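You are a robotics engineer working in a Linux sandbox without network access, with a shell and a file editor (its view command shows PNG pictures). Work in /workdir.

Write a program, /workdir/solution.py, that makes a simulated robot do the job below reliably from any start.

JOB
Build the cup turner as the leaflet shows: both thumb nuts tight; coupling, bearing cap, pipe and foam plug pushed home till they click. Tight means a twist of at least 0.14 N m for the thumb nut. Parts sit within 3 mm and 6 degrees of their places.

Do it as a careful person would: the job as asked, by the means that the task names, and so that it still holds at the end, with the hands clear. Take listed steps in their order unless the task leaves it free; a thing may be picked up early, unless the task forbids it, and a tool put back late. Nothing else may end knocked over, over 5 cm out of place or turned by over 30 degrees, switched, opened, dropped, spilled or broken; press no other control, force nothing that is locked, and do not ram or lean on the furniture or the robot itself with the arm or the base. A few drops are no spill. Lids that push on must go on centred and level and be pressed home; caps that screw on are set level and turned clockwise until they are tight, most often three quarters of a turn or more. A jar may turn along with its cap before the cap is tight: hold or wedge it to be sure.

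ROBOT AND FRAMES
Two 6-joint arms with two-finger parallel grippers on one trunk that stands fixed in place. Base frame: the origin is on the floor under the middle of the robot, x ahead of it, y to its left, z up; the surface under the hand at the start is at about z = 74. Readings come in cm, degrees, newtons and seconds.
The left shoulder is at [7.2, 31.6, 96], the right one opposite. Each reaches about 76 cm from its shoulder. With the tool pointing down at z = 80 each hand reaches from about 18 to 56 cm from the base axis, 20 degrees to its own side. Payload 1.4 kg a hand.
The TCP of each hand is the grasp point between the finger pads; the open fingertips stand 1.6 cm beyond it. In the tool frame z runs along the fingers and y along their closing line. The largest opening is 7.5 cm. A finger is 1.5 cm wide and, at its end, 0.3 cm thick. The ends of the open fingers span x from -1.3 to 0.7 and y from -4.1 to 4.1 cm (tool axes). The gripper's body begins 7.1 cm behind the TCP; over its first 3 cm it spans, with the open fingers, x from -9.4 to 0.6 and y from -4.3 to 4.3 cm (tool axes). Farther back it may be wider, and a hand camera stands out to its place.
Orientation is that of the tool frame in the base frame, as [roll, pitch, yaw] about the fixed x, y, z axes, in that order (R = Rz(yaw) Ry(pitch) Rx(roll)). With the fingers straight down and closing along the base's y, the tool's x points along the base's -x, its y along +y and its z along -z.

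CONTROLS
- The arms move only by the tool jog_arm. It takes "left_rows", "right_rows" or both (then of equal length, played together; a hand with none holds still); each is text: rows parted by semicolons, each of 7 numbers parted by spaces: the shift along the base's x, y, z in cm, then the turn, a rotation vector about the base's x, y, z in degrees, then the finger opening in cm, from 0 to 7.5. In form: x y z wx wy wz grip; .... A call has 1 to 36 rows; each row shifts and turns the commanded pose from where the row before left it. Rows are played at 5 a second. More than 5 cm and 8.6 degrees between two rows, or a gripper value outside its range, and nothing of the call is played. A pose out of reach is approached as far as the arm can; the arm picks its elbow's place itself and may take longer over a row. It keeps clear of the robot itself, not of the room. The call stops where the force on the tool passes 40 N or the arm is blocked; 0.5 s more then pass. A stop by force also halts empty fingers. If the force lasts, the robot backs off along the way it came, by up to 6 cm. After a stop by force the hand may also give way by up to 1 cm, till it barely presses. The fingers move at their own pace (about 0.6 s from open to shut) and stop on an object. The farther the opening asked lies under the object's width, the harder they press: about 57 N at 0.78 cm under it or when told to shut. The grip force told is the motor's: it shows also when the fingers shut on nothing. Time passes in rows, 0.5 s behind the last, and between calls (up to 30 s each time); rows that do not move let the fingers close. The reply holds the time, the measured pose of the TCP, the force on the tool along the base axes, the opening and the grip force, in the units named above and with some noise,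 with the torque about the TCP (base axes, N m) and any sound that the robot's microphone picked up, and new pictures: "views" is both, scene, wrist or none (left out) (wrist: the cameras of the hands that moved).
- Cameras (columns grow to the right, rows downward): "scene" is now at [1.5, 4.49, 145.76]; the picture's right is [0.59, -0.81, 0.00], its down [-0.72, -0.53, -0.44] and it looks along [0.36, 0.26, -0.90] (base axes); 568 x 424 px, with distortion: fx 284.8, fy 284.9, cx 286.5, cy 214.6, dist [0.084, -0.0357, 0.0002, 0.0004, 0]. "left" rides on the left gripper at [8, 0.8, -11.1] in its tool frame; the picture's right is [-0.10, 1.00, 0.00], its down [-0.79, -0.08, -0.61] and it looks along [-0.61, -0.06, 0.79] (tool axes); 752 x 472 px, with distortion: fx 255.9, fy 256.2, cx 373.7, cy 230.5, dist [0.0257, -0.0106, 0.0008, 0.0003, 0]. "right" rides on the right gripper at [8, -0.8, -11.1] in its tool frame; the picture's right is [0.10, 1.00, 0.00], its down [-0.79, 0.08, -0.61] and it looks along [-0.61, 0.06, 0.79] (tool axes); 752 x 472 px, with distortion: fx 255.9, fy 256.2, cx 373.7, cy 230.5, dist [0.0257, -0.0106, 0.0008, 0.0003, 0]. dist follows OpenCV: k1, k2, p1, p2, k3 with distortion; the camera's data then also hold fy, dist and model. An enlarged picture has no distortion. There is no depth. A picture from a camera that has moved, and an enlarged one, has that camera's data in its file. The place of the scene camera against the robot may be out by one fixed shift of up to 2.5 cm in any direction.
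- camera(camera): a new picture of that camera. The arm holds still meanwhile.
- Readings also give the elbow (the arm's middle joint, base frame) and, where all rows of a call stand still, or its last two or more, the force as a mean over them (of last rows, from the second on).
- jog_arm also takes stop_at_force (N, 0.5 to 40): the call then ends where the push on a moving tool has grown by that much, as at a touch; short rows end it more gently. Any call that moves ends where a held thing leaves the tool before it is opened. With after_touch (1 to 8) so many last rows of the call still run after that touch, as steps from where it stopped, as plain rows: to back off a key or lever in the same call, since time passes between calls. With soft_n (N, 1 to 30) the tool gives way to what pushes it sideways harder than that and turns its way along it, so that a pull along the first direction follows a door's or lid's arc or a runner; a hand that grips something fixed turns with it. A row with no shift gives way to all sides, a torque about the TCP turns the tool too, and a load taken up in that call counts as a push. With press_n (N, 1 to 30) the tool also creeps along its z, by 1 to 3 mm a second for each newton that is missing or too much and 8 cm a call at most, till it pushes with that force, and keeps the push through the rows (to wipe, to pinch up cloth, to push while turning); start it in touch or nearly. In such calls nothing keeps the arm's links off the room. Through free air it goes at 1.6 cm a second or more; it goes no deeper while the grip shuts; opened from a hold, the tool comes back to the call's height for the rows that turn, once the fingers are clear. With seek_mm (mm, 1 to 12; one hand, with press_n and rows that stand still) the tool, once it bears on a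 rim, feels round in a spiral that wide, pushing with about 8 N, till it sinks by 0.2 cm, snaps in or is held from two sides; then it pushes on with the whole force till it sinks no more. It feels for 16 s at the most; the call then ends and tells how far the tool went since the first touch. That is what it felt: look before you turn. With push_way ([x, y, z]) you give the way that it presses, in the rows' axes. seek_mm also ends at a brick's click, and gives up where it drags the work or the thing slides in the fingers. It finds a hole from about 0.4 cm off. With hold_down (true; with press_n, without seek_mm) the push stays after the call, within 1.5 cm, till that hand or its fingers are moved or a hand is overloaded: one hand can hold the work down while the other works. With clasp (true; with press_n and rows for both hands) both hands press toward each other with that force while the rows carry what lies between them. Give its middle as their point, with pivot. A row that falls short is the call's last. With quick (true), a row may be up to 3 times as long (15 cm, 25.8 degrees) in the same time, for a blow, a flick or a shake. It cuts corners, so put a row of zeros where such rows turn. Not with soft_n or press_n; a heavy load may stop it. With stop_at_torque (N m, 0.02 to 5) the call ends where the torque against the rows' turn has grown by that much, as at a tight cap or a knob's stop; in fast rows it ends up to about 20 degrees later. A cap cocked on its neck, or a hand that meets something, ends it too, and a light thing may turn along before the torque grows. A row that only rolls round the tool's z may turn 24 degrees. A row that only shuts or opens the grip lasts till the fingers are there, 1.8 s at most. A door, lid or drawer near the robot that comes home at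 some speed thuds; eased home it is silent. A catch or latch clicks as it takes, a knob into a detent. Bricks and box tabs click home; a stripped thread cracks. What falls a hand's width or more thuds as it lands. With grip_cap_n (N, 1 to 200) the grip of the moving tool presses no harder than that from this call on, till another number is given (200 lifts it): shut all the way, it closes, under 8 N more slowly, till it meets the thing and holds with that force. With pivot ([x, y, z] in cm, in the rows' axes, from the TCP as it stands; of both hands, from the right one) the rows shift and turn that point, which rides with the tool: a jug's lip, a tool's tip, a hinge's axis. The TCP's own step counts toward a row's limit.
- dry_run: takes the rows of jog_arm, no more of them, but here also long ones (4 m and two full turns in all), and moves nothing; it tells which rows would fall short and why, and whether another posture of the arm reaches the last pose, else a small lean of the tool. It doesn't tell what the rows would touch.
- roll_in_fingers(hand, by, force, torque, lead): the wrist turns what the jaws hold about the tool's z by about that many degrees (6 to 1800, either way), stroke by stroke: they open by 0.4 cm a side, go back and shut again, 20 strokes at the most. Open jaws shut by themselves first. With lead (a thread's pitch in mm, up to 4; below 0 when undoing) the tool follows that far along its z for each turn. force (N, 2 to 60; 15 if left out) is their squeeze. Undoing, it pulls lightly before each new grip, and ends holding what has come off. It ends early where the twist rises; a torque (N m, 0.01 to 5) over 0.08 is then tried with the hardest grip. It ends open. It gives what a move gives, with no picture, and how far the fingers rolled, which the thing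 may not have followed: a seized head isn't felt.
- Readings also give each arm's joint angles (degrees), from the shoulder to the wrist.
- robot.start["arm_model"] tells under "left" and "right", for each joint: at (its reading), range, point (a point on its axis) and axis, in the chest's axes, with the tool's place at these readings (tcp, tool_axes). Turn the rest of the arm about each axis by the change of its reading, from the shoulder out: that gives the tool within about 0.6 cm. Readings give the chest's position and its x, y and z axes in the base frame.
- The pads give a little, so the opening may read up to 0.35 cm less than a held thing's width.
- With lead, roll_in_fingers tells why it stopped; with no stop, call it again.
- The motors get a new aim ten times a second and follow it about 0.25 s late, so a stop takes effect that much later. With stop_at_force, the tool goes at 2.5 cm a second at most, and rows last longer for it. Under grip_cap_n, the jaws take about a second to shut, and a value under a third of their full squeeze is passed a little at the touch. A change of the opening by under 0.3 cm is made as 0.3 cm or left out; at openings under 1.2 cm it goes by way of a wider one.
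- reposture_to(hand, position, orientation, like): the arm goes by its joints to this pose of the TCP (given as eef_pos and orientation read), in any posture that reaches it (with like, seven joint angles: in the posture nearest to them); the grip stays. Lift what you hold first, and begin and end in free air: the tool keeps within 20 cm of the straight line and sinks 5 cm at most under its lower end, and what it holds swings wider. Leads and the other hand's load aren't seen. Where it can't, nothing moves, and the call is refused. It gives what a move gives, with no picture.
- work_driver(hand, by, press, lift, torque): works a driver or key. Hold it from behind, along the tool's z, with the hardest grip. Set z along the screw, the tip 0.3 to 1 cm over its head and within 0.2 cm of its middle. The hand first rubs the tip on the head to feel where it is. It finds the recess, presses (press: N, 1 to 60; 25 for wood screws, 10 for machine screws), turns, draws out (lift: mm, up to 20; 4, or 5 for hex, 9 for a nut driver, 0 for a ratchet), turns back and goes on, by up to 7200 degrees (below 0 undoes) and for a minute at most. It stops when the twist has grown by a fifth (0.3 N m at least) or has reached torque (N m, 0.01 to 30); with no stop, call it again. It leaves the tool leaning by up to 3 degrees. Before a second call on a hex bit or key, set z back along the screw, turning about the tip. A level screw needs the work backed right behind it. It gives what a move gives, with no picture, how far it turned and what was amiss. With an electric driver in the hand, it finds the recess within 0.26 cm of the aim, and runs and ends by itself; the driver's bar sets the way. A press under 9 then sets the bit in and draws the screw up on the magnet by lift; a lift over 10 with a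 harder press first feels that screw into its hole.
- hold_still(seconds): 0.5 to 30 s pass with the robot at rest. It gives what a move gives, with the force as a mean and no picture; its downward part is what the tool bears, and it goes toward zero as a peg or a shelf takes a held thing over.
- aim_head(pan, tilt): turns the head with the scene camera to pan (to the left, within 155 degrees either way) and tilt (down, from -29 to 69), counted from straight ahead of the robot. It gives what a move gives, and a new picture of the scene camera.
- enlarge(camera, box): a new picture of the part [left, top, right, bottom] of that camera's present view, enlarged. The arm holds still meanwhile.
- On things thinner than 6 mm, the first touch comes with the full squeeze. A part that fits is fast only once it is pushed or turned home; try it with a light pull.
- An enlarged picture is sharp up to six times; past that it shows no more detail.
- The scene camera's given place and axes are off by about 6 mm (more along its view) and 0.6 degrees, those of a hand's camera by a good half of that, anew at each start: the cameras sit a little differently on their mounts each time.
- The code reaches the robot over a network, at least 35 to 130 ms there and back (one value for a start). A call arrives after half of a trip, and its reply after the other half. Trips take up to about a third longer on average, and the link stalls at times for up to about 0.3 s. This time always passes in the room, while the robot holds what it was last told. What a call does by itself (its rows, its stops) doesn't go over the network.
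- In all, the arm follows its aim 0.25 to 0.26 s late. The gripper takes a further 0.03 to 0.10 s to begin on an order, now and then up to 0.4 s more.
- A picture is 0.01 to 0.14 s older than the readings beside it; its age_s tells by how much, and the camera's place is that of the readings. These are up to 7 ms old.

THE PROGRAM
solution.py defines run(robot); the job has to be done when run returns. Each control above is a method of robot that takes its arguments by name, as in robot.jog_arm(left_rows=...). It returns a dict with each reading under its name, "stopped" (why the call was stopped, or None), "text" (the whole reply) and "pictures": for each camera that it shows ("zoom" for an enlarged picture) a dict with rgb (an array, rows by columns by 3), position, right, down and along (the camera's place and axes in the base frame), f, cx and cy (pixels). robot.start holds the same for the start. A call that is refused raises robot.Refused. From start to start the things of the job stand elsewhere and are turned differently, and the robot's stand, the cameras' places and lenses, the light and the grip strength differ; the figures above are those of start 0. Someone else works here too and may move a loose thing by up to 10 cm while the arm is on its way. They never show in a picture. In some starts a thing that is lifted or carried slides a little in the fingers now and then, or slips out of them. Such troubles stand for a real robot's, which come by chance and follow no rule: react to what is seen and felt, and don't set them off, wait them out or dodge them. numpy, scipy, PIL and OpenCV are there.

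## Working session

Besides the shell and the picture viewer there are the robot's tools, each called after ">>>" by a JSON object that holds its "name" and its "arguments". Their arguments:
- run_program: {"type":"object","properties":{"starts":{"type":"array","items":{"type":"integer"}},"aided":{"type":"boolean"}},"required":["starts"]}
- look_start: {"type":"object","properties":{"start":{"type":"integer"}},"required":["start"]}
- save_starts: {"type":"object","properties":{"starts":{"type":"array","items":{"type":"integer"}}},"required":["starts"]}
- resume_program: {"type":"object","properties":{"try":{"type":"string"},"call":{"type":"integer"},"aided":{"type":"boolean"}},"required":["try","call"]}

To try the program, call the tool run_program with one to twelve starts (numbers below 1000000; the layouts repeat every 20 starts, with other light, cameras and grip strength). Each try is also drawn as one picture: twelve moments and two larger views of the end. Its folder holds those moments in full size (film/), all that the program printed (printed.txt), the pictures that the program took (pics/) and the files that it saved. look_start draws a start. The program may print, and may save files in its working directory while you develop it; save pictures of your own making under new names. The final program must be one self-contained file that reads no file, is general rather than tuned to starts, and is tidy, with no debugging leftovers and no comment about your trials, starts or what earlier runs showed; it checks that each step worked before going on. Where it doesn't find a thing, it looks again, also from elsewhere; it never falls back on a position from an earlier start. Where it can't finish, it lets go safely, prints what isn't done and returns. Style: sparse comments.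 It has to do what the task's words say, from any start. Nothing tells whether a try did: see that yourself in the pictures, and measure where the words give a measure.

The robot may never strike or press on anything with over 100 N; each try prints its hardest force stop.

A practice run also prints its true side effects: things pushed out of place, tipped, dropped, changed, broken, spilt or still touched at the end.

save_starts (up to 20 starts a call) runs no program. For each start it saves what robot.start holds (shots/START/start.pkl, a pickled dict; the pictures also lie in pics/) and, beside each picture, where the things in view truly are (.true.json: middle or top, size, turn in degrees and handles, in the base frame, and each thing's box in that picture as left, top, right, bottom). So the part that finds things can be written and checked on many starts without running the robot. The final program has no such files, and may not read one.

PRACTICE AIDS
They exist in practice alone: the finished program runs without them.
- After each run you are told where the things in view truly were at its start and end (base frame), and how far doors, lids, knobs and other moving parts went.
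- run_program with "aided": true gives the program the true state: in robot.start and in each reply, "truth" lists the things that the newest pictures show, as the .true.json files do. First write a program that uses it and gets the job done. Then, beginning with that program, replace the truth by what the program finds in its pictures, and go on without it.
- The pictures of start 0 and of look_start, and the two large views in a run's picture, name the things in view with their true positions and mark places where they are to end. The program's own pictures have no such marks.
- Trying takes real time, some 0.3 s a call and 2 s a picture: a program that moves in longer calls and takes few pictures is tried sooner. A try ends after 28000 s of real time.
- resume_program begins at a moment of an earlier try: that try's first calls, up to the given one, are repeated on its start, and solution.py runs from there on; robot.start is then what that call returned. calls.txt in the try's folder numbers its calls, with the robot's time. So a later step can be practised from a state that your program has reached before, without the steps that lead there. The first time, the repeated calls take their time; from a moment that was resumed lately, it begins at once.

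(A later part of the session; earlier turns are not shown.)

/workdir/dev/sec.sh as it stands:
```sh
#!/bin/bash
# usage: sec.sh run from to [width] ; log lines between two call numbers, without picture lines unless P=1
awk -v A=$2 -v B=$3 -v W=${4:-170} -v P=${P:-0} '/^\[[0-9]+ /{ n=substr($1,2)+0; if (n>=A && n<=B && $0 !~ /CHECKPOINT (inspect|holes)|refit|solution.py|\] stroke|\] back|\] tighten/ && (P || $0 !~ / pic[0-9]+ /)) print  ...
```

>>> {"name": "run_program", "arguments": {"starts": [40,42,45,66,48,51,53,54,55,56,57,59], "aided": true}}

```text
start 40: the program ran to its end; ended at 2079 s after 846 calls; force stops 0; side effects: none; picture: runs/057_start40/film.png
truly, at the start (base frame, cm): turner base middle [32.5, 30.0, 75.0], turned -90.0 degrees; motor upright middle [37.2, 70.3, 81.0], turned -89.0 degrees; pipe upright middle [37.4, 63.3, 80.0], turned -89.0 degrees; drip tray middle [19.7, 11.2, 76.7], turned 67.0 degrees; geared motor middle [37.6, 55.2, 79.0], turned 97.0 degrees; clamp bar middle [45.1, 72.1, 76.4], turned -4.0 degrees; bearing bush middle [31.6, -8.8, 77.6], turned -95.0 degrees; thumb nut middle [31.1, 59.6, 76.4], turned 131.0 degrees; thumb nut middle [29.8, 47.2, 74.6], turned 6.0 degrees; shaft coupling middle [31.8, -1.8, 77.1], turned 89.0 degrees; bearing cap middle [19.9, 66.8, 76.4], turned 180.0 degrees; banded pipe middle [39.8, -0.5, 76.8], turned -95.0 degrees; green foam plug middle [31.9, 6.4, 78.6], turned -91.0 degrees; pipe parts board middle [30.3, -0.3, 75.0], turned -91.0 degrees; motor parts board middle [31.4, 62.2, 75.4], turned -89.0 degrees; purple t-shirt middle [35.1, -39.0, 76.8], its own corners (two of the hem, then the upper outer ends) [[33.3, -45.3, 74.2], [42.0, -42.4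, 74.2], [44.7, -39.4, 74.1], [26.9, -43.4, 74.1]], the middle of its top edge [37.2, -29.0, 74.2], 20% lying open
truly, at the end (base frame, cm): turner base middle [37.7, 28.1, 75.0], turned -85.0 degrees; motor upright middle [36.8, 39.6, 81.4], turned -85.0 degrees; pipe upright middle [37.7, 28.5, 80.4], turned -85.0 degrees; drip tray middle [38.5, 19.7, 76.6], turned -85.0 degrees; geared motor middle [36.8, 38.9, 83.6], turned -85.0 degrees; clamp bar middle [36.8, 39.8, 86.6], turned -85.0 degrees; bearing bush middle [37.7, 28.5, 83.6], turned 85.0 degrees; thumb nut middle [40.5, 40.0, 87.8], turned 54.0 degrees; thumb nut middle [33.1, 39.4, 87.8], turned -50.0 degrees; shaft coupling middle [37.1, 36.3, 83.6], turned 30.0 degrees; bearing cap middle [37.7, 28.4, 85.8], turned -85.0 degrees; banded pipe middle [37.9, 26.4, 83.5], turned 6.0 degrees; green foam plug middle [38.7, 17.6, 83.4], turned 8.0 degrees; motor parts board middle [31.4, 62.3, 75.4], turned -89.0 degrees; purple t-shirt middle [35.1, -39.0, 76.8], its own corners (two of the hem, then the upper outer ends) [[33.3, -45.3, 74.2], [42.0, -42.4, 74.2], [44.7, -39.4, 74.1], [26.9, -43.4, 74.1]], the middle of its top edge [37.2, -29.0, 74.2], 20% lying open
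t=2071 done: 12 troubles: ['162:a pose is out of reach', '607:the bearing cap does not click']
JUDGE bar[-0.23  0.12 -0.  ] cap[ 0.2   0.03 -0.  ] foam[-0.12  0.08 -0.2 ]
done 2885s real, cpu 363

start 42: the program ran to its end; ended at 1630 s after 697 calls; force stops 0; side effects: none; picture: runs/057_start42/film.png
truly, at the start (base frame, cm): turner base middle [50.9, 10.7, 75.0], turned -85.0 degrees; motor upright middle [53.5, 49.1, 81.0], turned -102.0 degrees; pipe upright middle [52.0, 42.2, 80.0], turned -102.0 degrees; drip tray middle [35.8, -23.2, 76.7], turned 95.0 degrees; geared motor middle [50.3, 34.3, 79.0], turned 83.0 degrees; clamp bar middle [36.4, 50.3, 76.4], turned 9.0 degrees; bearing bush middle [46.3, -28.2, 77.6], turned 134.0 degrees; thumb nut middle [45.2, 40.5, 76.4], turned -12.0 degrees; thumb nut middle [37.3, 31.2, 75.0], turned -158.0 degrees; shaft coupling middle [45.8, -21.2, 77.1], turned 94.0 degrees; bearing cap middle [40.8, 38.0, 76.4], turned -12.0 degrees; banded pipe middle [53.7, -19.1, 76.8], turned 134.0 degrees; green foam plug middle [45.2, -13.0, 78.6], turned -86.0 degrees; motor parts board middle [45.9, 42.5, 75.4], turned -102.0 degrees; pipe parts board middle [44.2, -19.8, 75.0], turned -86.0 degrees
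truly, at the end (base frame, cm): turner base middle [37.4, 9.8, 75.0], turned -90.0 degrees; motor upright middle [37.5, 21.4, 81.4], turned -90.0 degrees; pipe upright middle [37.5, 10.1, 80.4], turned -90.0 degrees; drip tray middle [37.5, 1.2, 76.6], turned 90.0 degrees; geared motor middle [37.5, 20.6, 83.6], turned -91.0 degrees; clamp bar middle [37.4, 21.5, 86.6], turned -91.0 degrees; bearing bush middle [37.5, 10.0, 83.6], turned 4.0 degrees; thumb nut middle [33.8, 21.5, 87.8], turned -16.0 degrees; thumb nut middle [41.2, 21.4, 87.8], turned -70.0 degrees; shaft coupling middle [37.5, 18.0, 83.6], turned 28.0 degrees; bearing cap middle [37.5, 10.0, 85.8], turned 90.0 degrees; banded pipe middle [37.4, 8.0, 83.5], turned 49.0 degrees; green foam plug middle [37.4, -0.8, 83.4], turned 44.0 degrees
t=1614 done: 12 troubles: None
JUDGE PU[0.2  0.1  0.05] n2[-0.2   0.1  -0.05] bush[ 0.3  0.1 -0. ] cap[ 0.3  0.1 -0. ] foam[-0.07  0.   -0.2 ]
done 2348s real, cpu 219

start 45: the program ran to its end; ended at 1872 s after 778 calls; force stops 0; side effects: none; picture: runs/057_start45/film.png
truly, at the start (base frame, cm): turner base middle [32.5, 20.0, 75.0], turned -90.0 degrees; motor upright middle [39.1, 60.1, 81.0], turned -87.0 degrees; pipe upright middle [39.5, 53.1, 80.0], turned -87.0 degrees; drip tray middle [21.3, 0.6, 76.7], turned 70.0 degrees; geared motor middle [39.9, 45.0, 79.0], turned 96.0 degrees; clamp bar middle [26.1, 59.9, 76.4], turned -87.0 degrees; bearing bush middle [31.7, -18.2, 77.6], turned -102.0 degrees; thumb nut middle [21.1, 50.0, 76.4], turned 18.0 degrees; thumb nut middle [31.8, 37.0, 74.6], turned -29.0 degrees; shaft coupling middle [31.9, -11.2, 77.1], turned 88.0 degrees; bearing cap middle [28.9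, 48.2, 76.4], turned 13.0 degrees; banded pipe middle [40.0, -9.9, 76.8], turned -102.0 degrees; green foam plug middle [32.2, -3.0, 78.6], turned -92.0 degrees; pipe parts board middle [30.5, -9.6, 75.0], turned -92.0 degrees; motor parts board middle [33.5, 51.8, 75.4], turned -87.0 degrees; purple t-shirt middle [35.1, -49.0, 76.8], its own corners (two of the hem, then the upper outer ends) [[33.3, -55.3, 74.2], [42.0, -52.4, 74.2], [44.7, -49.4, 74.1], [26.9, -53.4, 74.1]], the middle of its top edge [37.2, -39.0, 74.2], 20% lying open
truly, at the end (base frame, cm): turner base middle [32.5, 20.1, 75.0], turned -90.0 degrees; motor upright middle [32.5, 31.6, 81.3], turned -90.0 degrees; pipe upright middle [32.5, 20.5, 80.4], turned -90.0 degrees; drip tray middle [32.5, 11.6, 76.6], turned 90.0 degrees; geared motor middle [32.5, 30.9, 83.6], turned -87.0 degrees; clamp bar middle [32.6, 31.7, 86.6], turned -90.0 degrees; bearing bush middle [32.5, 20.4, 83.6], turned 2.0 degrees; thumb nut middle [28.8, 31.7, 87.8], turned -72.0 degrees; thumb nut middle [36.2, 31.7, 87.8], turned 90.0 degrees; shaft coupling middle [32.5, 28.3, 83.6], turned 19.0 degrees; bearing cap middle [32.5, 20.4, 85.8], turned 90.0 degrees; banded pipe middle [32.5, 18.3, 83.5], turned 24.0 degrees; green foam plug middle [32.5, 9.5, 83.4], turned 178.0 degrees; purple t-shirt middle [35.1, -49.0, 76.8], its own corners (two of the hem, then the upper outer ends) [[33.3, -55.3, 74.2], [42.0, -52.4, 74.2], [44.7, -49.4, 74.1], [26.9, -53.4, 74.1]], the middle of its top edge [37.2, -39.0, 74.2], 20% lying open; motor parts board middle [33.5, 51.8, 75.4], turned -87.0 degrees
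t=1861 done: 12 troubles: ['158:the drip tray does not sit right', '581:the bearing cap does not click']
JUDGE bush[ 0.2  0.  -0. ] cap[ 0.2  0.  -0. ] foam[-0.07  0.   -0.2 ]
done 2670s real, cpu 346

start 66: the program ran to its end; ended at 1699 s after 730 calls; force stops 0; side effects: none; picture: runs/057_start66/film.png
truly, at the start (base frame, cm): turner base middle [35.9, 25.1, 75.0], turned -96.0 degrees; motor upright middle [49.5, 64.0, 81.0], turned -104.0 degrees; pipe upright middle [47.8, 57.2, 80.0], turned -104.0 degrees; drip tray middle [35.0, 2.0, 76.7], turned 82.0 degrees; geared motor middle [45.9, 49.3, 79.0], turned 84.0 degrees; clamp bar middle [38.9, 68.6, 76.4], turned -157.0 degrees; bearing bush middle [44.1, -14.1, 77.6], turned -112.0 degrees; thumb nut middle [57.3, 63.6, 76.4], turned 56.0 degrees; thumb nut middle [27.6, 45.7, 74.6], turned -14.0 degrees; shaft coupling middle [43.8, -7.1, 77.1], turned 93.0 degrees; bearing cap middle [25.1, 60.5, 74.7], turned 145.0 degrees; banded pipe middle [51.8, -5.3, 76.8], turned -112.0 degrees; green foam plug middle [43.5, 1.1, 78.6], turned -88.0 degrees; motor parts board middle [41.8, 57.6, 75.4], turned -104.0 degrees; pipe parts board middle [42.3, -5.7, 75.0], turned -88.0 degrees
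truly, at the end (base frame, cm): turner base middle [35.9, 25.2, 75.0], turned -96.0 degrees; motor upright middle [37.1, 36.8, 81.4], turned -96.0 degrees; pipe upright middle [35.9, 25.6, 80.4], turned -96.0 degrees; drip tray middle [35.1, 16.8, 76.6], turned 84.0 degrees; geared motor middle [37.0, 36.0, 83.6], turned -96.0 degrees; clamp bar middle [37.1, 36.9, 86.6], turned 84.0 degrees; bearing bush middle [35.9, 25.5, 83.6], turned 170.0 degrees; thumb nut middle [40.7, 36.5, 87.8], turned -19.0 degrees; thumb nut middle [33.4, 37.2, 87.8], turned 174.0 degrees; shaft coupling middle [36.7, 33.4, 83.6], turned 1.0 degrees; bearing cap middle [35.9, 25.5, 85.8], turned -96.0 degrees; banded pipe middle [35.7, 23.5, 83.5], turned -5.0 degrees; green foam plug middle [34.9, 14.7, 83.4], turned 165.0 degrees
t=1689 done: 12 troubles: ['176:the first nut is not where it was', '525:the bearing cap does not click']
JUDGE bar[-0.26 -0.03 -0.  ] n1[-0.24 -0.11 -0.05] bush[ 0.2  -0.03 -0.  ] cap[ 0.2  -0.03 -0.  ] foam[-0.12  0.1  -0.2 ]
done 2473s real, cpu 272

start 48: the program ran to its end; ended at 1659 s after 679 calls; force stops 0; side effects: none; picture: runs/057_start48/film.png
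truly, at the start (base frame, cm): turner base middle [36.4, 18.2, 75.0], turned -172.0 degrees; motor upright middle [45.6, 50.1, 81.0], turned -100.0 degrees; pipe upright middle [44.4, 43.2, 80.0], turned -100.0 degrees; drip tray middle [30.1, -17.2, 76.7], turned -120.0 degrees; geared motor middle [43.0, 35.2, 79.0], turned 85.0 degrees; clamp bar middle [25.9, 55.0, 76.4], turned -114.0 degrees; bearing bush middle [38.2, -23.4, 77.6], turned 127.0 degrees; thumb nut middle [56.3, 43.4, 74.6], turned 150.0 degrees; thumb nut middle [24.1, 32.0, 74.6], turned 56.0 degrees; shaft coupling middle [39.1, -16.5, 77.1], turned 83.0 degrees; bearing cap middle [29.9, 42.7, 76.4], turned -81.0 degrees; banded pipe middle [47.2, -16.0, 76.8], turned 127.0 degrees; green foam plug middle [40.2, -8.4, 78.6], turned -98.0 degrees; pipe parts board middle [37.8, -14.8, 75.0], turned -97.0 degrees; motor parts board middle [38.3, 43.2, 75.4], turned -100.0 degrees; purple t-shirt middle [40.1, -54.0, 76.8], its own corners (two of the hem, then the upper outer ends) [[38.3, -60.3, 74.2], [47.0, -57.4, 74.2], [49.7, -54.4, 74.1], [31.9, -58.4, 74.1]], the middle of its top edge [42.2, -44.0, 74.2], 20% lying open
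truly, at the end (base frame, cm): turner base middle [38.6, 14.1, 75.0], turned -94.0 degrees; motor upright middle [39.5, 25.6, 81.4], turned -94.0 degrees; pipe upright middle [38.6, 14.5, 80.4], turned -94.0 degrees; drip tray middle [38.0, 5.6, 76.6], turned -94.0 degrees; geared motor middle [39.4, 24.9, 83.6], turned -95.0 degrees; clamp bar middle [39.5, 25.8, 86.6], turned 85.0 degrees; bearing bush middle [38.6, 14.5, 83.6], turned -4.0 degrees; thumb nut middle [35.8, 26.0, 87.8], turned 76.0 degrees; thumb nut middle [43.2, 25.5, 87.8], turned -92.0 degrees; shaft coupling middle [39.2, 22.3, 83.6], turned -3.0 degrees; bearing cap middle [38.6, 14.5, 85.8], turned 86.0 degrees; banded pipe middle [38.5, 12.3, 83.5], turned 114.0 degrees; green foam plug middle [37.8, 3.5, 83.4], turned 141.0 degrees; purple t-shirt middle [40.1, -54.0, 76.8], its own corners (two of the hem, then the upper outer ends) [[38.3, -60.3, 74.2], [47.0, -57.4, 74.2], [49.7, -54.4, 74.1], [31.9, -58.4, 74.1]], the middle of its top edge [42.2, -44.0, 74.2], 20% lying open; motor parts board middle [39.3, 43.6, 75.4], turned -99.0 degrees
t=1643 done: 12 troubles: None
JUDGE bar[-0.23  0.08 -0.  ] n1[-0.19  0.09 -0.05] foam[-0.04 -0.06 -0.2 ]
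done 2415s real, cpu 270

start 51: the program ran to its end; ended at 1687 s after 688 calls; force stops 1, the hardest at 40 N; side effects: none; picture: runs/057_start51/film.png
truly, at the start (base frame, cm): turner base middle [29.3, 9.8, 75.0], turned -11.0 degrees; motor upright middle [40.0, 55.4, 81.0], turned -103.0 degrees; pipe upright middle [38.4, 48.6, 80.0], turned -103.0 degrees; drip tray middle [24.5, -14.7, 76.7], turned 58.0 degrees; geared motor middle [36.6, 40.7, 79.0], turned 82.0 degrees; clamp bar middle [28.0, 46.0, 76.4], turned -20.0 degrees; bearing bush middle [35.0, -24.6, 77.6], turned -159.0 degrees; thumb nut middle [31.3, 58.1, 76.4], turned 86.0 degrees; thumb nut middle [29.0, 31.8, 74.6], turned 121.0 degrees; shaft coupling middle [35.3, -17.5, 77.1], turned 88.0 degrees; bearing cap middle [22.4, 53.1, 76.4], turned 58.0 degrees; banded pipe middle [43.3, -16.4, 76.8], turned -159.0 degrees; green foam plug middle [35.6, -9.4, 78.6], turned -92.0 degrees; motor parts board middle [32.3, 49.0, 75.4], turned -103.0 degrees; pipe parts board middle [33.8, -16.0, 75.0], turned -92.0 degrees; purple t-shirt middle [35.1, -54.0, 76.8], its own corners (two of the hem, then the upper outer ends) [[33.3, -60.3, 74.2], [42.0, -57.4, 74.2], [44.7, -54.4, 74.1], [26.9, -58.4, 74.1]], the middle of its top edge [37.2, -44.0, 74.2], 20% lying open
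truly, at the end (base frame, cm): turner base middle [33.3, 12.1, 75.0], turned -91.0 degrees; motor upright middle [33.5, 23.8, 81.4], turned -91.0 degrees; pipe upright middle [33.2, 12.5, 80.4], turned -91.0 degrees; drip tray middle [33.2, 3.6, 76.6], turned 89.0 degrees; geared motor middle [33.5, 23.1, 83.6], turned -91.0 degrees; clamp bar middle [33.5, 24.0, 86.6], turned -91.0 degrees; bearing bush middle [33.2, 12.4, 83.6], turned 2.0 degrees; thumb nut middle [29.8, 24.0, 87.9], turned -81.0 degrees; thumb nut middle [37.2, 23.9, 87.9], turned 34.0 degrees; shaft coupling middle [33.4, 20.5, 83.6], turned 30.0 degrees; bearing cap middle [33.2, 12.4, 85.8], turned 89.0 degrees; banded pipe middle [33.2, 10.5, 83.5], turned 149.0 degrees; green foam plug middle [33.0, 1.7, 83.4], turned 148.0 degrees; motor parts board middle [32.3, 49.0, 75.4], turned -103.0 degrees; purple t-shirt middle [35.1, -54.0, 76.8], its own corners (two of the hem, then the upper outer ends) [[33.3, -60.3, 74.2], [42.0, -57.4, 74.2], [44.7, -54.4, 74.1], [26.9, -58.4, 74.1]], the middle of its top edge [37.2, -44.0, 74.2], 20% lying open
t=1679 done: 12 troubles: ['438:the bush does not sit right']
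JUDGE MU[-0.2  -0.    0.03] motor[-0.32  0.01 -0.  ] bar[-0.4  -0.01 -0.  ] n1[-0.37 -0.01  0.05] n2[-0.34 -0.01  0.05] coup[-0.27 -0.05 -0.  ] bush[ 0.2  -0.11 -0.  ] cap[ 0.2  -0.11 -0.  ] pipe[-0.27 -0.07 -0.1 ] foam[-0.27 -0.12 -0.2 ]
done 2479s real, cpu 280

start 53: the program ran to its end; ended at 2371 s after 968 calls; force stops 0; side effects: none; picture: runs/057_start53/film.png
truly, at the start (base frame, cm): turner base middle [46.4, 19.3, 75.0], turned -63.0 degrees; motor upright middle [52.0, 59.8, 81.0], turned -95.0 degrees; pipe upright middle [51.3, 52.8, 80.0], turned -95.0 degrees; drip tray middle [32.3, 1.3, 76.5], turned -112.0 degrees; geared motor middle [50.6, 44.7, 79.0], turned 89.0 degrees; clamp bar middle [39.0, 50.7, 76.4], turned -102.0 degrees; bearing bush middle [44.0, -20.1, 77.6], turned -104.0 degrees; thumb nut middle [34.0, 57.3, 76.4], turned 6.0 degrees; thumb nut middle [36.8, 34.6, 74.6], turned -63.0 degrees; shaft coupling middle [44.0, -13.1, 77.1], turned 90.0 degrees; bearing cap middle [58.7, 55.6, 76.4], turned 17.0 degrees; banded pipe middle [52.0, -11.6, 76.8], turned -104.0 degrees; green foam plug middle [44.0, -4.9, 78.6], turned -90.0 degrees; pipe parts board middle [42.5, -11.6, 75.0], turned -90.0 degrees; motor parts board middle [45.3, 52.4, 75.4], turned -95.0 degrees
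truly, at the end (base frame, cm): turner base middle [45.4, 17.4, 75.0], turned -90.0 degrees; motor upright middle [45.4, 29.1, 81.4], turned -90.0 degrees; pipe upright middle [45.4, 17.8, 80.4], turned -90.0 degrees; drip tray middle [45.4, 8.9, 76.6], turned -90.0 degrees; geared motor middle [45.4, 28.4, 83.6], turned -90.0 degrees; clamp bar middle [45.3, 29.2, 86.6], turned -91.0 degrees; bearing bush middle [45.4, 17.8, 83.6], turned 1.0 degrees; thumb nut middle [49.1, 29.2, 87.9], turned -133.0 degrees; thumb nut middle [41.7, 29.2, 87.9], turned 108.0 degrees; shaft coupling middle [45.4, 25.8, 83.6], turned 13.0 degrees; bearing cap middle [45.4, 17.7, 85.8], turned 90.0 degrees; banded pipe middle [45.4, 15.8, 83.5], turned 2.0 degrees; green foam plug middle [45.4, 7.0, 83.3], turned 143.0 degrees
t=2363 done: 12 troubles: ['203:the pipe upright does not go in', '753:the bearing cap does not click']
JUDGE MU[-0.2   0.    0.03] motor[-0.32  0.   -0.  ] bar[-0.3 -0.1 -0. ] n1[-0.3   0.    0.05] n2[-0.3   0.    0.05] coup[-0.27  0.   -0.  ] pipe[-0.27  0.   -0.1 ] foam[-0.27  0.   -0.3 ]
done 3087s real, cpu 343

start 54: the program ran to its end; ended at 2255 s after 919 calls; force stops 0; side effects: none; picture: runs/057_start54/film.png
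truly, at the start (base frame, cm): turner base middle [36.7, 29.5, 75.0], turned 96.0 degrees; motor upright middle [44.2, 69.1, 81.0], turned -85.0 degrees; pipe upright middle [44.8, 62.1, 80.0], turned -85.0 degrees; drip tray middle [30.6, -3.3, 76.7], turned 80.0 degrees; geared motor middle [45.5, 54.0, 79.0], turned 98.0 degrees; clamp bar middle [25.4, 71.3, 76.4], turned 121.0 degrees; bearing bush middle [39.8, -9.3, 77.6], turned 138.0 degrees; thumb nut middle [35.0, 58.7, 76.4], turned -47.0 degrees; thumb nut middle [32.9, 48.1, 76.4], turned -136.0 degrees; shaft coupling middle [39.9, -2.3, 77.1], turned 90.0 degrees; bearing cap middle [29.2, 59.2, 76.4], turned -90.0 degrees; banded pipe middle [47.9, -0.9, 76.8], turned 138.0 degrees; green foam plug middle [40.0, 5.9, 78.6], turned -91.0 degrees; pipe parts board middle [38.4, -0.8, 75.0], turned -91.0 degrees; motor parts board middle [38.9, 60.6, 75.4], turned -85.0 degrees; purple t-shirt middle [45.1, -39.0, 76.8], its own corners (two of the hem, then the upper outer ends) [[43.3, -45.3, 74.2], [52.0, -42.4, 74.2], [54.7, -39.4, 74.1], [36.9, -43.4, 74.1]], the middle of its top edge [47.2, -29.0, 74.2], 20% lying open
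truly, at the end (base frame, cm): turner base middle [33.8, 29.7, 75.0], turned -89.0 degrees; motor upright middle [33.6, 41.3, 81.4], turned -89.0 degrees; pipe upright middle [33.8, 30.1, 80.4], turned -89.0 degrees; drip tray middle [33.9, 21.2, 76.6], turned 90.0 degrees; geared motor middle [33.6, 40.5, 83.6], turned -89.0 degrees; clamp bar middle [33.7, 41.4, 86.6], turned 91.0 degrees; bearing bush middle [33.8, 30.0, 83.6], turned 179.0 degrees; thumb nut middle [37.3, 41.4, 87.8], turned -121.0 degrees; thumb nut middle [29.9, 41.3, 87.8], turned 116.0 degrees; shaft coupling middle [33.7, 38.0, 83.6], turned 6.0 degrees; bearing cap middle [33.8, 30.0, 85.8], turned -89.0 degrees; banded pipe middle [33.8, 27.9, 83.5], turned 2.0 degrees; green foam plug middle [34.0, 19.1, 83.4], turned 143.0 degrees; motor parts board middle [38.9, 60.6, 75.4], turned -85.0 degrees
t=2240 done: 12 troubles: ['551:the bearing cap does not click', '678:the pipe does not go on', '712:the pipe does not go on', '744:the pipe does not go on', '777:the pipe does not go on', '809:the pipe does not go on']
JUDGE bar[-0.2  0.1 -0. ] bush[ 0.2   0.01 -0.  ] cap[ 0.2   0.01 -0.  ] foam[-0.07  0.01 -0.2 ]
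done 3237s real, cpu 357

start 55: the program ran to its end; ended at 2247 s after 914 calls; force stops 0; side effects: none; picture: runs/057_start55/film.png
truly, at the start (base frame, cm): turner base middle [41.5, 16.9, 75.0], turned 13.0 degrees; motor upright middle [47.7, 54.3, 81.0], turned -84.0 degrees; pipe upright middle [48.4, 47.3, 80.0], turned -84.0 degrees; drip tray middle [34.7, -7.7, 76.7], turned 75.0 degrees; geared motor middle [49.3, 39.2, 79.0], turned 101.0 degrees; clamp bar middle [34.0, 51.0, 76.4], turned -99.0 degrees; bearing bush middle [45.5, -20.4, 77.6], turned -115.0 degrees; thumb nut middle [39.8, 36.9, 76.4], turned 133.0 degrees; thumb nut middle [34.6, 31.8, 75.1], turned -173.0 degrees; shaft coupling middle [45.8, -13.4, 77.1], turned 88.0 degrees; bearing cap middle [30.8, 41.4, 76.4], turned -124.0 degrees; banded pipe middle [53.8, -12.2, 76.8], turned -115.0 degrees; green foam plug middle [46.1, -5.2, 78.6], turned -92.0 degrees; pipe parts board middle [44.3, -11.8, 75.0], turned -92.0 degrees; motor parts board middle [42.6, 45.7, 75.4], turned -84.0 degrees; purple t-shirt middle [45.1, -49.0, 76.8], its own corners (two of the hem, then the upper outer ends) [[43.3, -55.3, 74.2], [52.0, -52.4, 74.2], [54.7, -49.4, 74.1], [36.9, -53.4, 74.1]], the middle of its top edge [47.2, -39.0, 74.2], 20% lying open
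truly, at the end (base frame, cm): turner base middle [43.9, 18.0, 75.0], turned -90.0 degrees; motor upright middle [44.0, 29.5, 81.4], turned -90.0 degrees; pipe upright middle [43.9, 18.4, 80.4], turned -90.0 degrees; drip tray middle [44.0, 9.5, 76.6], turned 90.0 degrees; geared motor middle [44.0, 28.7, 83.6], turned -89.0 degrees; clamp bar middle [43.9, 29.6, 86.6], turned -91.0 degrees; bearing bush middle [43.9, 18.3, 83.6], turned 1.0 degrees; thumb nut middle [47.7, 29.6, 87.8], turned 80.0 degrees; thumb nut middle [40.3, 29.6, 87.8], turned -157.0 degrees; shaft coupling middle [44.0, 26.1, 83.6], turned 22.0 degrees; bearing cap middle [43.9, 18.3, 85.8], turned 90.0 degrees; banded pipe middle [43.9, 16.1, 83.5], turned 1.0 degrees; green foam plug middle [43.9, 7.3, 83.4], turned 178.0 degrees
t=2225 done: 12 troubles: ['707:the bearing cap does not click']
JUDGE foam[ 0.03  0.   -0.2 ]
done 3231s real, cpu 392

start 56: the program ran to its end; ended at 1670 s after 695 calls; force stops 0; side effects: none; picture: runs/057_start56/film.png
truly, at the start (base frame, cm): turner base middle [41.1, 10.3, 75.0], turned -93.0 degrees; motor upright middle [45.1, 50.3, 81.0], turned -90.0 degrees; pipe upright middle [45.1, 43.3, 80.0], turned -90.0 degrees; drip tray middle [28.7, -14.2, 76.7], turned -90.0 degrees; geared motor middle [45.1, 35.2, 79.0], turned 94.0 degrees; clamp bar middle [25.2, 52.2, 76.4], turned -166.0 degrees; bearing bush middle [40.1, -29.5, 77.6], turned -103.0 degrees; thumb nut middle [31.9, 46.5, 76.4], turned -49.0 degrees; thumb nut middle [28.8, 26.8, 74.6], turned -138.0 degrees; shaft coupling middle [39.4, -22.5, 77.1], turned 96.0 degrees; bearing cap middle [36.5, 50.4, 76.4], turned 55.0 degrees; banded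 pipe middle [47.2, -20.2, 76.8], turned -103.0 degrees; green foam plug middle [38.5, -14.3, 78.6], turned -84.0 degrees; pipe parts board middle [37.7, -21.2, 75.0], turned -84.0 degrees; motor parts board middle [39.1, 42.3, 75.4], turned -90.0 degrees; purple t-shirt middle [40.1, -59.0, 76.8], its own corners (two of the hem, then the upper outer ends) [[38.3, -65.3, 74.2], [47.0, -62.4, 74.2], [49.7, -59.4, 74.1], [31.9, -63.4, 74.1]], the middle of its top edge [42.2, -49.0, 74.2], 20% lying open
truly, at the end (base frame, cm): turner base middle [41.3, 7.0, 75.0], turned -93.0 degrees; motor upright middle [41.8, 18.6, 81.4], turned -92.0 degrees; pipe upright middle [41.3, 7.4, 80.4], turned -93.0 degrees; drip tray middle [41.0, -1.4, 76.6], turned -93.0 degrees; geared motor middle [41.8, 17.9, 83.6], turned -93.0 degrees; clamp bar middle [41.8, 18.8, 86.6], turned 87.0 degrees; bearing bush middle [41.3, 7.3, 83.6], turned 0.0 degrees; thumb nut middle [38.1, 18.9, 87.8], turned -124.0 degrees; thumb nut middle [45.5, 18.5, 87.8], turned 92.0 degrees; shaft coupling middle [41.7, 15.3, 83.6], turned -1.0 degrees; bearing cap middle [41.3, 7.3, 85.8], turned 87.0 degrees; banded pipe middle [41.2, 5.3, 83.5], turned 21.0 degrees; green foam plug middle [40.9, -3.5, 83.4], turned 0.0 degrees; purple t-shirt middle [40.1, -59.0, 76.8], its own corners (two of the hem, then the upper outer ends) [[38.3, -65.3, 74.2], [47.0, -62.4, 74.2], [49.7, -59.4, 74.1], [31.9, -63.4, 74.1]], the middle of its top edge [42.2, -49.0, 74.2], 20% lying open; motor parts board middle [39.1, 42.3, 75.4], turned -90.0 degrees
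t=1661 done: 12 troubles: ['396:the coupling does not go on']
JUDGE motor[-0.23 -0.07 -0.  ] bar[-0.31 -0.12 -0.  ] n1[-0.2  -0.11 -0.05] n2[-0.22 -0.12 -0.05] bush[ 0.2  -0.02 -0.  ] cap[ 0.2  -0.02 -0.  ] foam[-0.16  0.15 -0.2 ]
done 2683s real, cpu 305

start 57: the program ran to its end; ended at 1663 s after 654 calls; force stops 0; side effects: none; picture: runs/057_start57/film.png
truly, at the start (base frame, cm): turner base middle [32.9, 29.3, 75.0], turned 87.0 degrees; motor upright middle [44.3, 68.8, 81.0], turned -82.0 degrees; pipe upright middle [45.3, 61.8, 80.0], turned -82.0 degrees; drip tray middle [26.7, 5.3, 76.7], turned 82.0 degrees; geared motor middle [46.4, 53.8, 79.0], turned 105.0 degrees; clamp bar middle [39.8, 65.0, 76.4], turned -82.0 degrees; bearing bush middle [40.4, -8.8, 77.6], turned -90.0 degrees; thumb nut middle [22.7, 56.0, 74.6], turned -8.0 degrees; thumb nut middle [44.1, 46.6, 74.6], turned 135.0 degrees; shaft coupling middle [40.1, -1.8, 77.1], turned 93.0 degrees; bearing cap middle [51.5, 73.5, 76.4], turned -19.0 degrees; banded pipe middle [48.0, 0.1, 76.8], turned -90.0 degrees; green foam plug middle [39.6, 6.3, 78.6], turned -87.0 degrees; pipe parts board middle [38.5, -0.4, 75.0], turned -87.0 degrees; motor parts board middle [39.5, 60.0, 75.4], turned -82.0 degrees; purple t-shirt middle [45.1, -39.0, 76.8], its own corners (two of the hem, then the upper outer ends) [[43.3, -45.3, 74.2], [52.0, -42.4, 74.2], [54.7, -39.4, 74.1], [36.9, -43.4, 74.1]], the middle of its top edge [47.2, -29.0, 74.2], 20% lying open
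truly, at the end (base frame, cm): turner base middle [33.8, 29.1, 75.0], turned -90.0 degrees; motor upright middle [33.8, 40.6, 81.3], turned -90.0 degrees; pipe upright middle [33.9, 29.6, 80.3], turned -90.0 degrees; drip tray middle [33.8, 20.6, 76.6], turned 90.0 degrees; geared motor middle [33.8, 39.8, 83.6], turned 55.0 degrees; clamp bar middle [33.8, 40.7, 86.6], turned -90.0 degrees; bearing bush middle [33.9, 29.5, 83.6], turned 180.0 degrees; thumb nut middle [30.1, 40.6, 87.8], turned 126.0 degrees; thumb nut middle [37.5, 40.6, 87.8], turned 155.0 degrees; shaft coupling middle [33.8, 37.2, 83.6], turned 7.0 degrees; bearing cap middle [33.9, 29.6, 85.8], turned -90.0 degrees; banded pipe middle [33.9, 27.2, 83.5], turned 1.0 degrees; green foam plug middle [34.0, 18.4, 83.4], turned 160.0 degrees; motor parts board middle [39.5, 60.0, 75.4], turned -82.0 degrees
t=1653 done: 12 troubles: None
JUDGE foam[ 0.03  0.2  -0.2 ]
done 2573s real, cpu 324

start 59: the program ran to its end; ended at 2068 s after 805 calls; force stops 0; side effects: none; picture: runs/057_start59/film.png
truly, at the start (base frame, cm): turner base middle [35.5, 24.2, 75.0], turned 158.0 degrees; motor upright middle [45.0, 59.3, 81.0], turned -91.0 degrees; pipe upright middle [44.8, 52.3, 80.0], turned -91.0 degrees; drip tray middle [26.2, 5.0, 76.7], turned 164.0 degrees; geared motor middle [44.6, 44.2, 79.0], turned 91.0 degrees; clamp bar middle [28.4, 60.2, 76.4], turned 6.0 degrees; bearing bush middle [34.0, -16.3, 77.6], turned -108.0 degrees; thumb nut middle [33.6, 47.8, 76.4], turned -83.0 degrees; thumb nut middle [26.0, 40.3, 76.4], turned -6.0 degrees; shaft coupling middle [34.8, -9.3, 77.1], turned 84.0 degrees; bearing cap middle [31.1, 52.1, 76.4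], turned 77.0 degrees; banded pipe middle [42.9, -8.7, 76.8], turned -108.0 degrees; green foam plug middle [35.7, -1.2, 78.6], turned -96.0 degrees; pipe parts board middle [33.5, -7.7, 75.0], turned -96.0 degrees; motor parts board middle [38.8, 51.5, 75.4], turned -91.0 degrees; cup turner leaflet middle [68.8, 11.8, 87.3], turned -103.0 degrees
truly, at the end (base frame, cm): turner base middle [41.0, 21.5, 75.0], turned -90.0 degrees; motor upright middle [40.9, 33.0, 81.3], turned -90.0 degrees; pipe upright middle [41.0, 21.8, 80.4], turned -89.0 degrees; drip tray middle [41.2, 12.9, 76.6], turned 91.0 degrees; geared motor middle [40.9, 32.2, 83.6], turned -92.0 degrees; clamp bar middle [40.9, 33.1, 86.6], turned -90.0 degrees; bearing bush middle [41.0, 21.8, 83.6], turned 178.0 degrees; thumb nut middle [44.6, 33.1, 87.8], turned -130.0 degrees; thumb nut middle [37.2, 33.0, 87.8], turned -124.0 degrees; shaft coupling middle [41.0, 29.6, 83.6], turned 79.0 degrees; bearing cap middle [41.0, 21.7, 85.8], turned 91.0 degrees; banded pipe middle [41.1, 19.6, 83.5], turned 2.0 degrees; green foam plug middle [41.2, 10.8, 83.5], turned 163.0 degrees; motor parts board middle [38.8, 51.5, 75.4], turned -92.0 degrees; purple t-shirt middle [40.1, -49.0, 76.8], its own corners (two of the hem, then the upper outer ends) [[38.3, -55.3, 74.2], [47.0, -52.4, 74.2], [49.7, -49.4, 74.1], [31.9, -53.4, 74.1]], the middle of its top edge [42.2, -39.0, 74.2], 20% lying open
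t=2047 done: 12 troubles: ['515:the bearing cap does not click', '622:no grip is found for the bearing cap']
JUDGE PU[0.2  0.   0.05] tray[ 0.11  0.2  -0.  ] cap[ 0.3  0.  -0. ] foam[ 0.03  0.2  -0.1 ]
done 3057s real, cpu 450
```

```bash
cd /workdir; for r in runs/057_start*; do echo "$(basename $r) $(grep -E '\] (lean|stays|comes along)' $r/log.txt | sed 's/\[[0-9]* [0-9]*s\]//; s/  */ /g' | awk '{ if ($1=="lean") printf "L%s ", $2; else if ($1=="stays") printf "stays %s/%s ", $2, $3; else printf "ca%s%s ", $3, $4}') $(awk '/CHECKPOINT built/{f=1} f&&/TROUBLE|Trouble/' $r/log.txt | head -1)"; done; for n in 51 53 56; do echo == $n; c=$(grep "CHECKPOINT built" runs/057_start$n/log.txt | sed 's/\[\([0-9]*\).*/\1/'); P=1 dev/sec.sh 057_start$n $c 2000 230 | head -14; done
```

```text
057_start40 stays 0.50/-0.54 ca(0.610.46) L-0.23 L-0.21 L-0.20 L-0.16  
057_start42 stays 0.62/-0.31 L-0.30 L-0.27 L-0.13  
057_start45 ca(0.750.13) stays 0.56/-0.47 ca(0.680.43) L-0.34 L-0.12  
057_start48 stays 0.67/-0.48 L-0.12  
057_start51 stays 0.60/-0.48 ca(0.540.28) L-0.32 L-0.28 L-0.28 L-0.26  
057_start53 stays 0.53/-0.49 ca(0.560.40) L-0.29 L-0.26 L-0.25 L-0.24  
057_start54 stays 0.50/-0.47 ca(0.600.47) L-0.35 L-0.20 L-0.06  
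057_start55 stays 0.41/-0.43 ca(0.570.43) L-0.29 L-0.25 L-0.28  
057_start56 stays 5.01/-0.11 stays 0.61/-0.46 L-0.35 L-0.32 L-0.22 L-0.19  
057_start57 stays 0.54/-0.50 L-0.06  
057_start59 stays 0.60/-0.40 ca(0.450.39) L-0.34  
057_start66 stays 0.49/-0.45 ca(0.590.38) L-0.38 L-0.36 L-0.15 L-0.12  
== 51
[652 1575s] CHECKPOINT built
[655 1588s] again False (bush)
[655 1588s] pic122 left x1.0 9.8s leaflet:0.82/100(0.07) B1:0.91/155(0.06) L:0.69/162 B2:0.89/54(0.07) base:0.82/154(0.09) PU:0.70/59(0.13) MU:0.75/53(0.08) motor:0.60/31(0.12) pipe:0.63/76(0.21) coup:0.82/28(0.14) bush:0.46/30(
[656 1588s] pic123 left x2.0 5.5s base:0.60/176(0.03) leaflet:0.94/63(0.04) B1:0.90/227(0.04) PU:0.75/114(0.05) bush:0.61/56(0.04) tray:0.57/65(0.03) cap:0.67/118(0.04) L:0.74/171 MU:0.76/101(0.09) motor:0.60/65(0.08) pipe:0.63/
[656 1588s] lean -0.32 [-0.07 0.07 0.03 -0.19 -1.93 -0.07] [ 0.02 0.02 -0.02 0.06 1.24 -0.07]
[656 1588s] touch left 4.66 [ 0.02 -0.88 -0.48] [ 0.03 -0.47 0.88]
[658 1602s] pic124 left x1.0 1.0s base:0.76/42(0.38) leaflet:0.77/295(0.53) B1:0.71/54(0.22) B2:0.89/37(0.60) PU:0.77/47(0.35) MU:0.85/55(0.30) motor:0.63/62(0.25) pipe:0.87/13(0.31) bush:0.40/59(0.29) cap:0.81/22(0.29) bar:0.73
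[663 1616s] pic125 left x1.0 3.6s base:0.83/151(0.13) leaflet:0.80/103(0.11) B1:0.91/155(0.19) B2:0.86/54(0.15) PU:0.70/59(0.12) MU:0.74/53(0.14) motor:0.60/34(0.13) coup:0.82/28(0.14) bush:0.45/28(0.09) tray:0.72/108(0.13) cap:
[664 1616s] pic126 left x2.0 3.4s base:0.64/174(0.00) leaflet:0.91/64(0.01) B1:0.89/227(0.01) PU:0.77/111(0.01) bush:0.58/56(0.01) tray:0.71/68(0.01) cap:0.69/119(0.02) L:0.73/170 MU:0.75/102(0.03) motor:0.62/63(0.03) pipe:0.64/
[664 1616s] lean -0.28 [-0.05 0.05 0.06 -0.22 -1.71 -0.04] [ 0.03 0. 0.01 0.06 1.39 -0.03]
[664 1616s] touch left 4.65 [ 0.02 -0.88 -0.48] [ 0.03 -0.48 0.88]
[666 1625s] pic127 left x1.0 3.1s base:0.77/46(0.32) leaflet:0.79/290(0.46) B1:0.70/54(0.20) B2:0.90/35(0.52) PU:0.77/41(0.30) MU:0.83/58(0.24) motor:0.67/64(0.21) pipe:0.89/13(0.27) bush:0.40/58(0.29) cap:0.79/17(0.27) bar:0.72
[671 1639s] pic128 left x1.0 1.4s base:0.82/158(0.13) leaflet:0.79/99(0.12) B1:0.92/155(0.15) B2:0.90/56(0.14) PU:0.76/54(0.13) MU:0.75/53(0.16) motor:0.66/31(0.15) coup:0.82/28(0.15) bush:0.49/25(0.10) tray:0.72/105(0.13) cap:0
[672 1639s] pic129 left x2.0 4.9s base:0.65/179(0.01) leaflet:0.94/62(0.01) B1:0.91/226(0.00) PU:0.77/106(0.01) bush:0.57/58(0.01) tray:0.72/67(0.01) cap:0.69/117(0.02) L:0.74/172 MU:0.74/104(0.03) motor:0.64/63(0.03) pipe:0.61/
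== 53
[932 2253s] CHECKPOINT built
[935 2268s] pic168 left x1.0 1.5s base:0.71/83(0.15) leaflet:0.71/86(0.20) B1:0.88/176(0.09) B2:0.78/79(0.24) PU:0.74/67(0.15) coup:0.71/36(0.18) bush:0.34/26(0.13) tray:0.67/81(0.15) cap:0.70/59(0.20) L:0.68/170 MU:0.64/32(0.19
[936 2268s] pic169 left x1.8 2.0s base:0.65/70(0.01) leaflet:0.89/104(0.01) B1:0.87/206(0.01) PU:0.73/118(0.03) bush:0.48/55(0.04) tray:0.69/68(0.01) cap:0.70/105(0.03) L:0.74/122 MU:0.64/61(0.05) motor:0.62/40(0.05) pipe:0.73/9
[936 2268s] lean -0.29 [-0.01 0.03 -0.04 -0.27 -2.11 -0.32] [ 0.03 0.02 0.02 -0.02 0.59 -0.06]
[936 2268s] touch left 5.15 [ 0.23 -0.85 -0.48] [ 0.15 -0.46 0.88]
[938 2278s] pic170 left x1.0 2.7s base:0.60/51(0.18) leaflet:0.80/141(0.26) B1:0.78/88(0.19) B2:0.88/34(0.31) PU:0.71/47(0.19) MU:0.79/57(0.19) motor:0.58/63(0.20) pipe:0.86/14(0.20) bush:0.32/59(0.20) cap:0.70/18(0.21) bar:0.70
[943 2293s] pic171 left x1.0 0.9s base:0.72/80(0.14) leaflet:0.71/87(0.17) B1:0.87/180(0.09) B2:0.86/69(0.21) PU:0.71/67(0.14) coup:0.71/37(0.12) bush:0.37/31(0.13) tray:0.69/82(0.15) cap:0.71/59(0.13) L:0.67/170 MU:0.62/33(0.13
[944 2293s] pic172 left x1.8 2.4s base:0.65/69(0.02) leaflet:0.87/106(0.01) B1:0.86/210(0.01) PU:0.73/117(0.02) bush:0.47/56(0.02) tray:0.69/69(0.02) cap:0.68/105(0.03) L:0.71/125 MU:0.65/59(0.03) motor:0.66/42(0.03) pipe:0.74/9
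[944 2293s] lean -0.26 [-0.02 0.05 -0.01 -0.19 -1.82 -0.24] [ 0.03 0.03 0.02 -0. 0.74 -0.02]
[944 2293s] touch left 5.15 [ 0.23 -0.84 -0.48] [ 0.15 -0.46 0.88]
[946 2304s] pic173 left x1.0 2.5s base:0.64/52(0.20) leaflet:0.79/141(0.29) B1:0.78/94(0.19) B2:0.89/30(0.35) PU:0.76/40(0.20) MU:0.78/62(0.19) motor:0.59/64(0.20) pipe:0.87/14(0.22) bush:0.32/57(0.21) cap:0.71/15(0.22) bar:0.70
[951 2318s] pic174 left x1.0 1.0s base:0.76/81(0.10) leaflet:0.71/86(0.12) B1:0.88/178(0.05) B2:0.89/66(0.15) PU:0.73/67(0.10) coup:0.72/37(0.11) bush:0.39/30(0.09) tray:0.69/83(0.11) cap:0.70/59(0.09) L:0.68/168 MU:0.64/32(0.11
[952 2318s] pic175 left x1.8 2.8s base:0.65/69(0.01) leaflet:0.88/106(0.01) B1:0.87/206(0.02) PU:0.75/117(0.02) bush:0.47/55(0.02) tray:0.70/67(0.01) cap:0.69/107(0.02) L:0.73/126 MU:0.63/58(0.03) motor:0.64/43(0.02) pipe:0.74/8
[952 2318s] lean -0.25 [-0.03 0.04 0.01 -0.16 -1.66 -0.17] [0.04 0.03 0.02 0.01 0.82 0.02]
== 56
[659 1550s] CHECKPOINT built
[662 1564s] pic125 left x1.0 1.7s base:0.59/80(0.09) leaflet:0.81/69(0.05) B1:0.83/187(0.09) B2:0.82/61(0.16) PU:0.61/62(0.08) MU:0.63/63(0.16) motor:0.53/41(0.13) coup:0.75/38(0.14) bush:0.31/23(0.09) tray:0.66/99(0.11) cap:0.6
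[663 1564s] pic126 left x1.8 6.3s base:0.52/99(0.03) leaflet:0.86/121(0.02) B1:0.80/211(0.02) PU:0.67/112(0.02) bush:0.29/43(0.02) tray:0.65/70(0.02) cap:0.62/106(0.02) L:0.68/145 MU:0.62/108(0.06) motor:0.57/72(0.06) pipe:0.66/
[663 1564s] lean -0.35 [-0.12 0.04 -0.04 -0.3 -1.81 0.09] [-0.01 0.02 0.05 0.11 0.49 -0.03]
[663 1564s] touch left 4.46 [ 0.16 -0.86 -0.48] [ 0.11 -0.47 0.88]
[665 1576s] pic127 left x1.0 5.7s base:0.58/48(0.13) leaflet:0.76/143(0.15) B1:0.76/68(0.11) B2:0.79/23(0.28) PU:0.85/13(0.14) MU:0.73/63(0.11) motor:0.57/67(0.13) pipe:0.81/15(0.17) bush:0.29/31(0.17) bar:0.64/99(0.13) n1:0.62/
[670 1593s] pic128 left x1.0 1.4s base:0.60/79(0.06) leaflet:0.82/67(0.03) B1:0.82/184(0.10) B2:0.81/62(0.12) PU:0.65/64(0.06) MU:0.59/64(0.04) motor:0.59/39(0.03) coup:0.77/35(0.03) bush:0.33/22(0.06) tray:0.67/98(0.07) cap:0.6
[671 1593s] pic129 left x1.8 2.8s base:0.53/96(0.01) leaflet:0.87/115(0.01) B1:0.80/209(0.02) PU:0.66/116(0.02) bush:0.36/43(0.04) tray:0.65/73(0.01) cap:0.65/103(0.01) L:0.67/148 MU:0.69/110(0.05) motor:0.62/72(0.04) pipe:0.69/
[671 1593s] lean -0.32 [-0.09 0.04 -0.02 -0.21 -1.71 0.12] [-0. 0.01 0.05 0.08 0.61 -0.05]
[671 1593s] touch left 4.45 [ 0.16 -0.86 -0.48] [ 0.11 -0.47 0.87]
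[673 1604s] again False (bush)
[673 1604s] pic130 left x1.0 2.5s B1:0.78/72(0.11) B2:0.86/17(0.20) L:0.61/129 leaflet:0.84/144(0.13) base:0.65/53(0.14) PU:0.86/12(0.14) MU:0.76/62(0.16) motor:0.59/65(0.16) pipe:0.82/15(0.16) bush:0.43/27(0.11) bar:0.65/96(0.1
[678 1618s] pic131 left x1.0 1.5s base:0.60/80(0.08) leaflet:0.84/66(0.07) B1:0.82/185(0.09) B2:0.80/65(0.13) PU:0.64/65(0.10) MU:0.62/63(0.03) motor:0.61/42(0.04) coup:0.74/36(0.04) bush:0.42/23(0.09) tray:0.67/95(0.08) cap:0.6
[679 1618s] pic132 left x1.8 2.0s base:0.52/99(0.02) leaflet:0.87/120(0.02) B1:0.80/211(0.02) PU:0.67/113(0.03) bush:0.42/41(0.03) tray:0.66/73(0.02) cap:0.66/107(0.03) L:0.68/145 MU:0.58/107(0.05) motor:0.66/72(0.04) pipe:0.64/
```

```bash
cd /workdir && ls runs/057_start57/ | grep -v "^v[0-9]\|^ck_\|^spy" | head; ls runs/057_start57/film | head -20; c=$(ls runs/057_start57/v*.jpg | tail -1); echo $c; grep -E "motor sits|CHECKPOINT (motor|clamp|first|second|coupling|bush|pipe|foam|built)" runs/057_start57/log.txt | cut -c1-120; cp $c /tmp/l.jpg
```

```text
calls.txt
film
film.png
log.pkl
log.txt
pics
printed.txt
solution.py
start.pkl
views.pkl
00_0s.png
01_41s.png
02_84s.png
03_161s.png
04_271s.png
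05_393s.png
06_617s.png
07_813s.png
08_1005s.png
09_1248s.png
10_1457s.png
11_1663s.png
runs/057_start57/v129.jpg
[62 127s] CHECKPOINT motor upright
[88 188s] CHECKPOINT pipe upright
[145 337s] CHECKPOINT motor
[170 397s] motor sits [-0.01  0.04  0.01 -0.05 -0.14  0.81]
[170 397s] CHECKPOINT clamp bar
[199 463s] CHECKPOINT first nut
[272 653s] CHECKPOINT second nut
[375 925s] CHECKPOINT coupling
[435 1087s] CHECKPOINT bush
[556 1415s] CHECKPOINT pipe
[603 1526s] CHECKPOINT foam plug
[646 1636s] CHECKPOINT built
```

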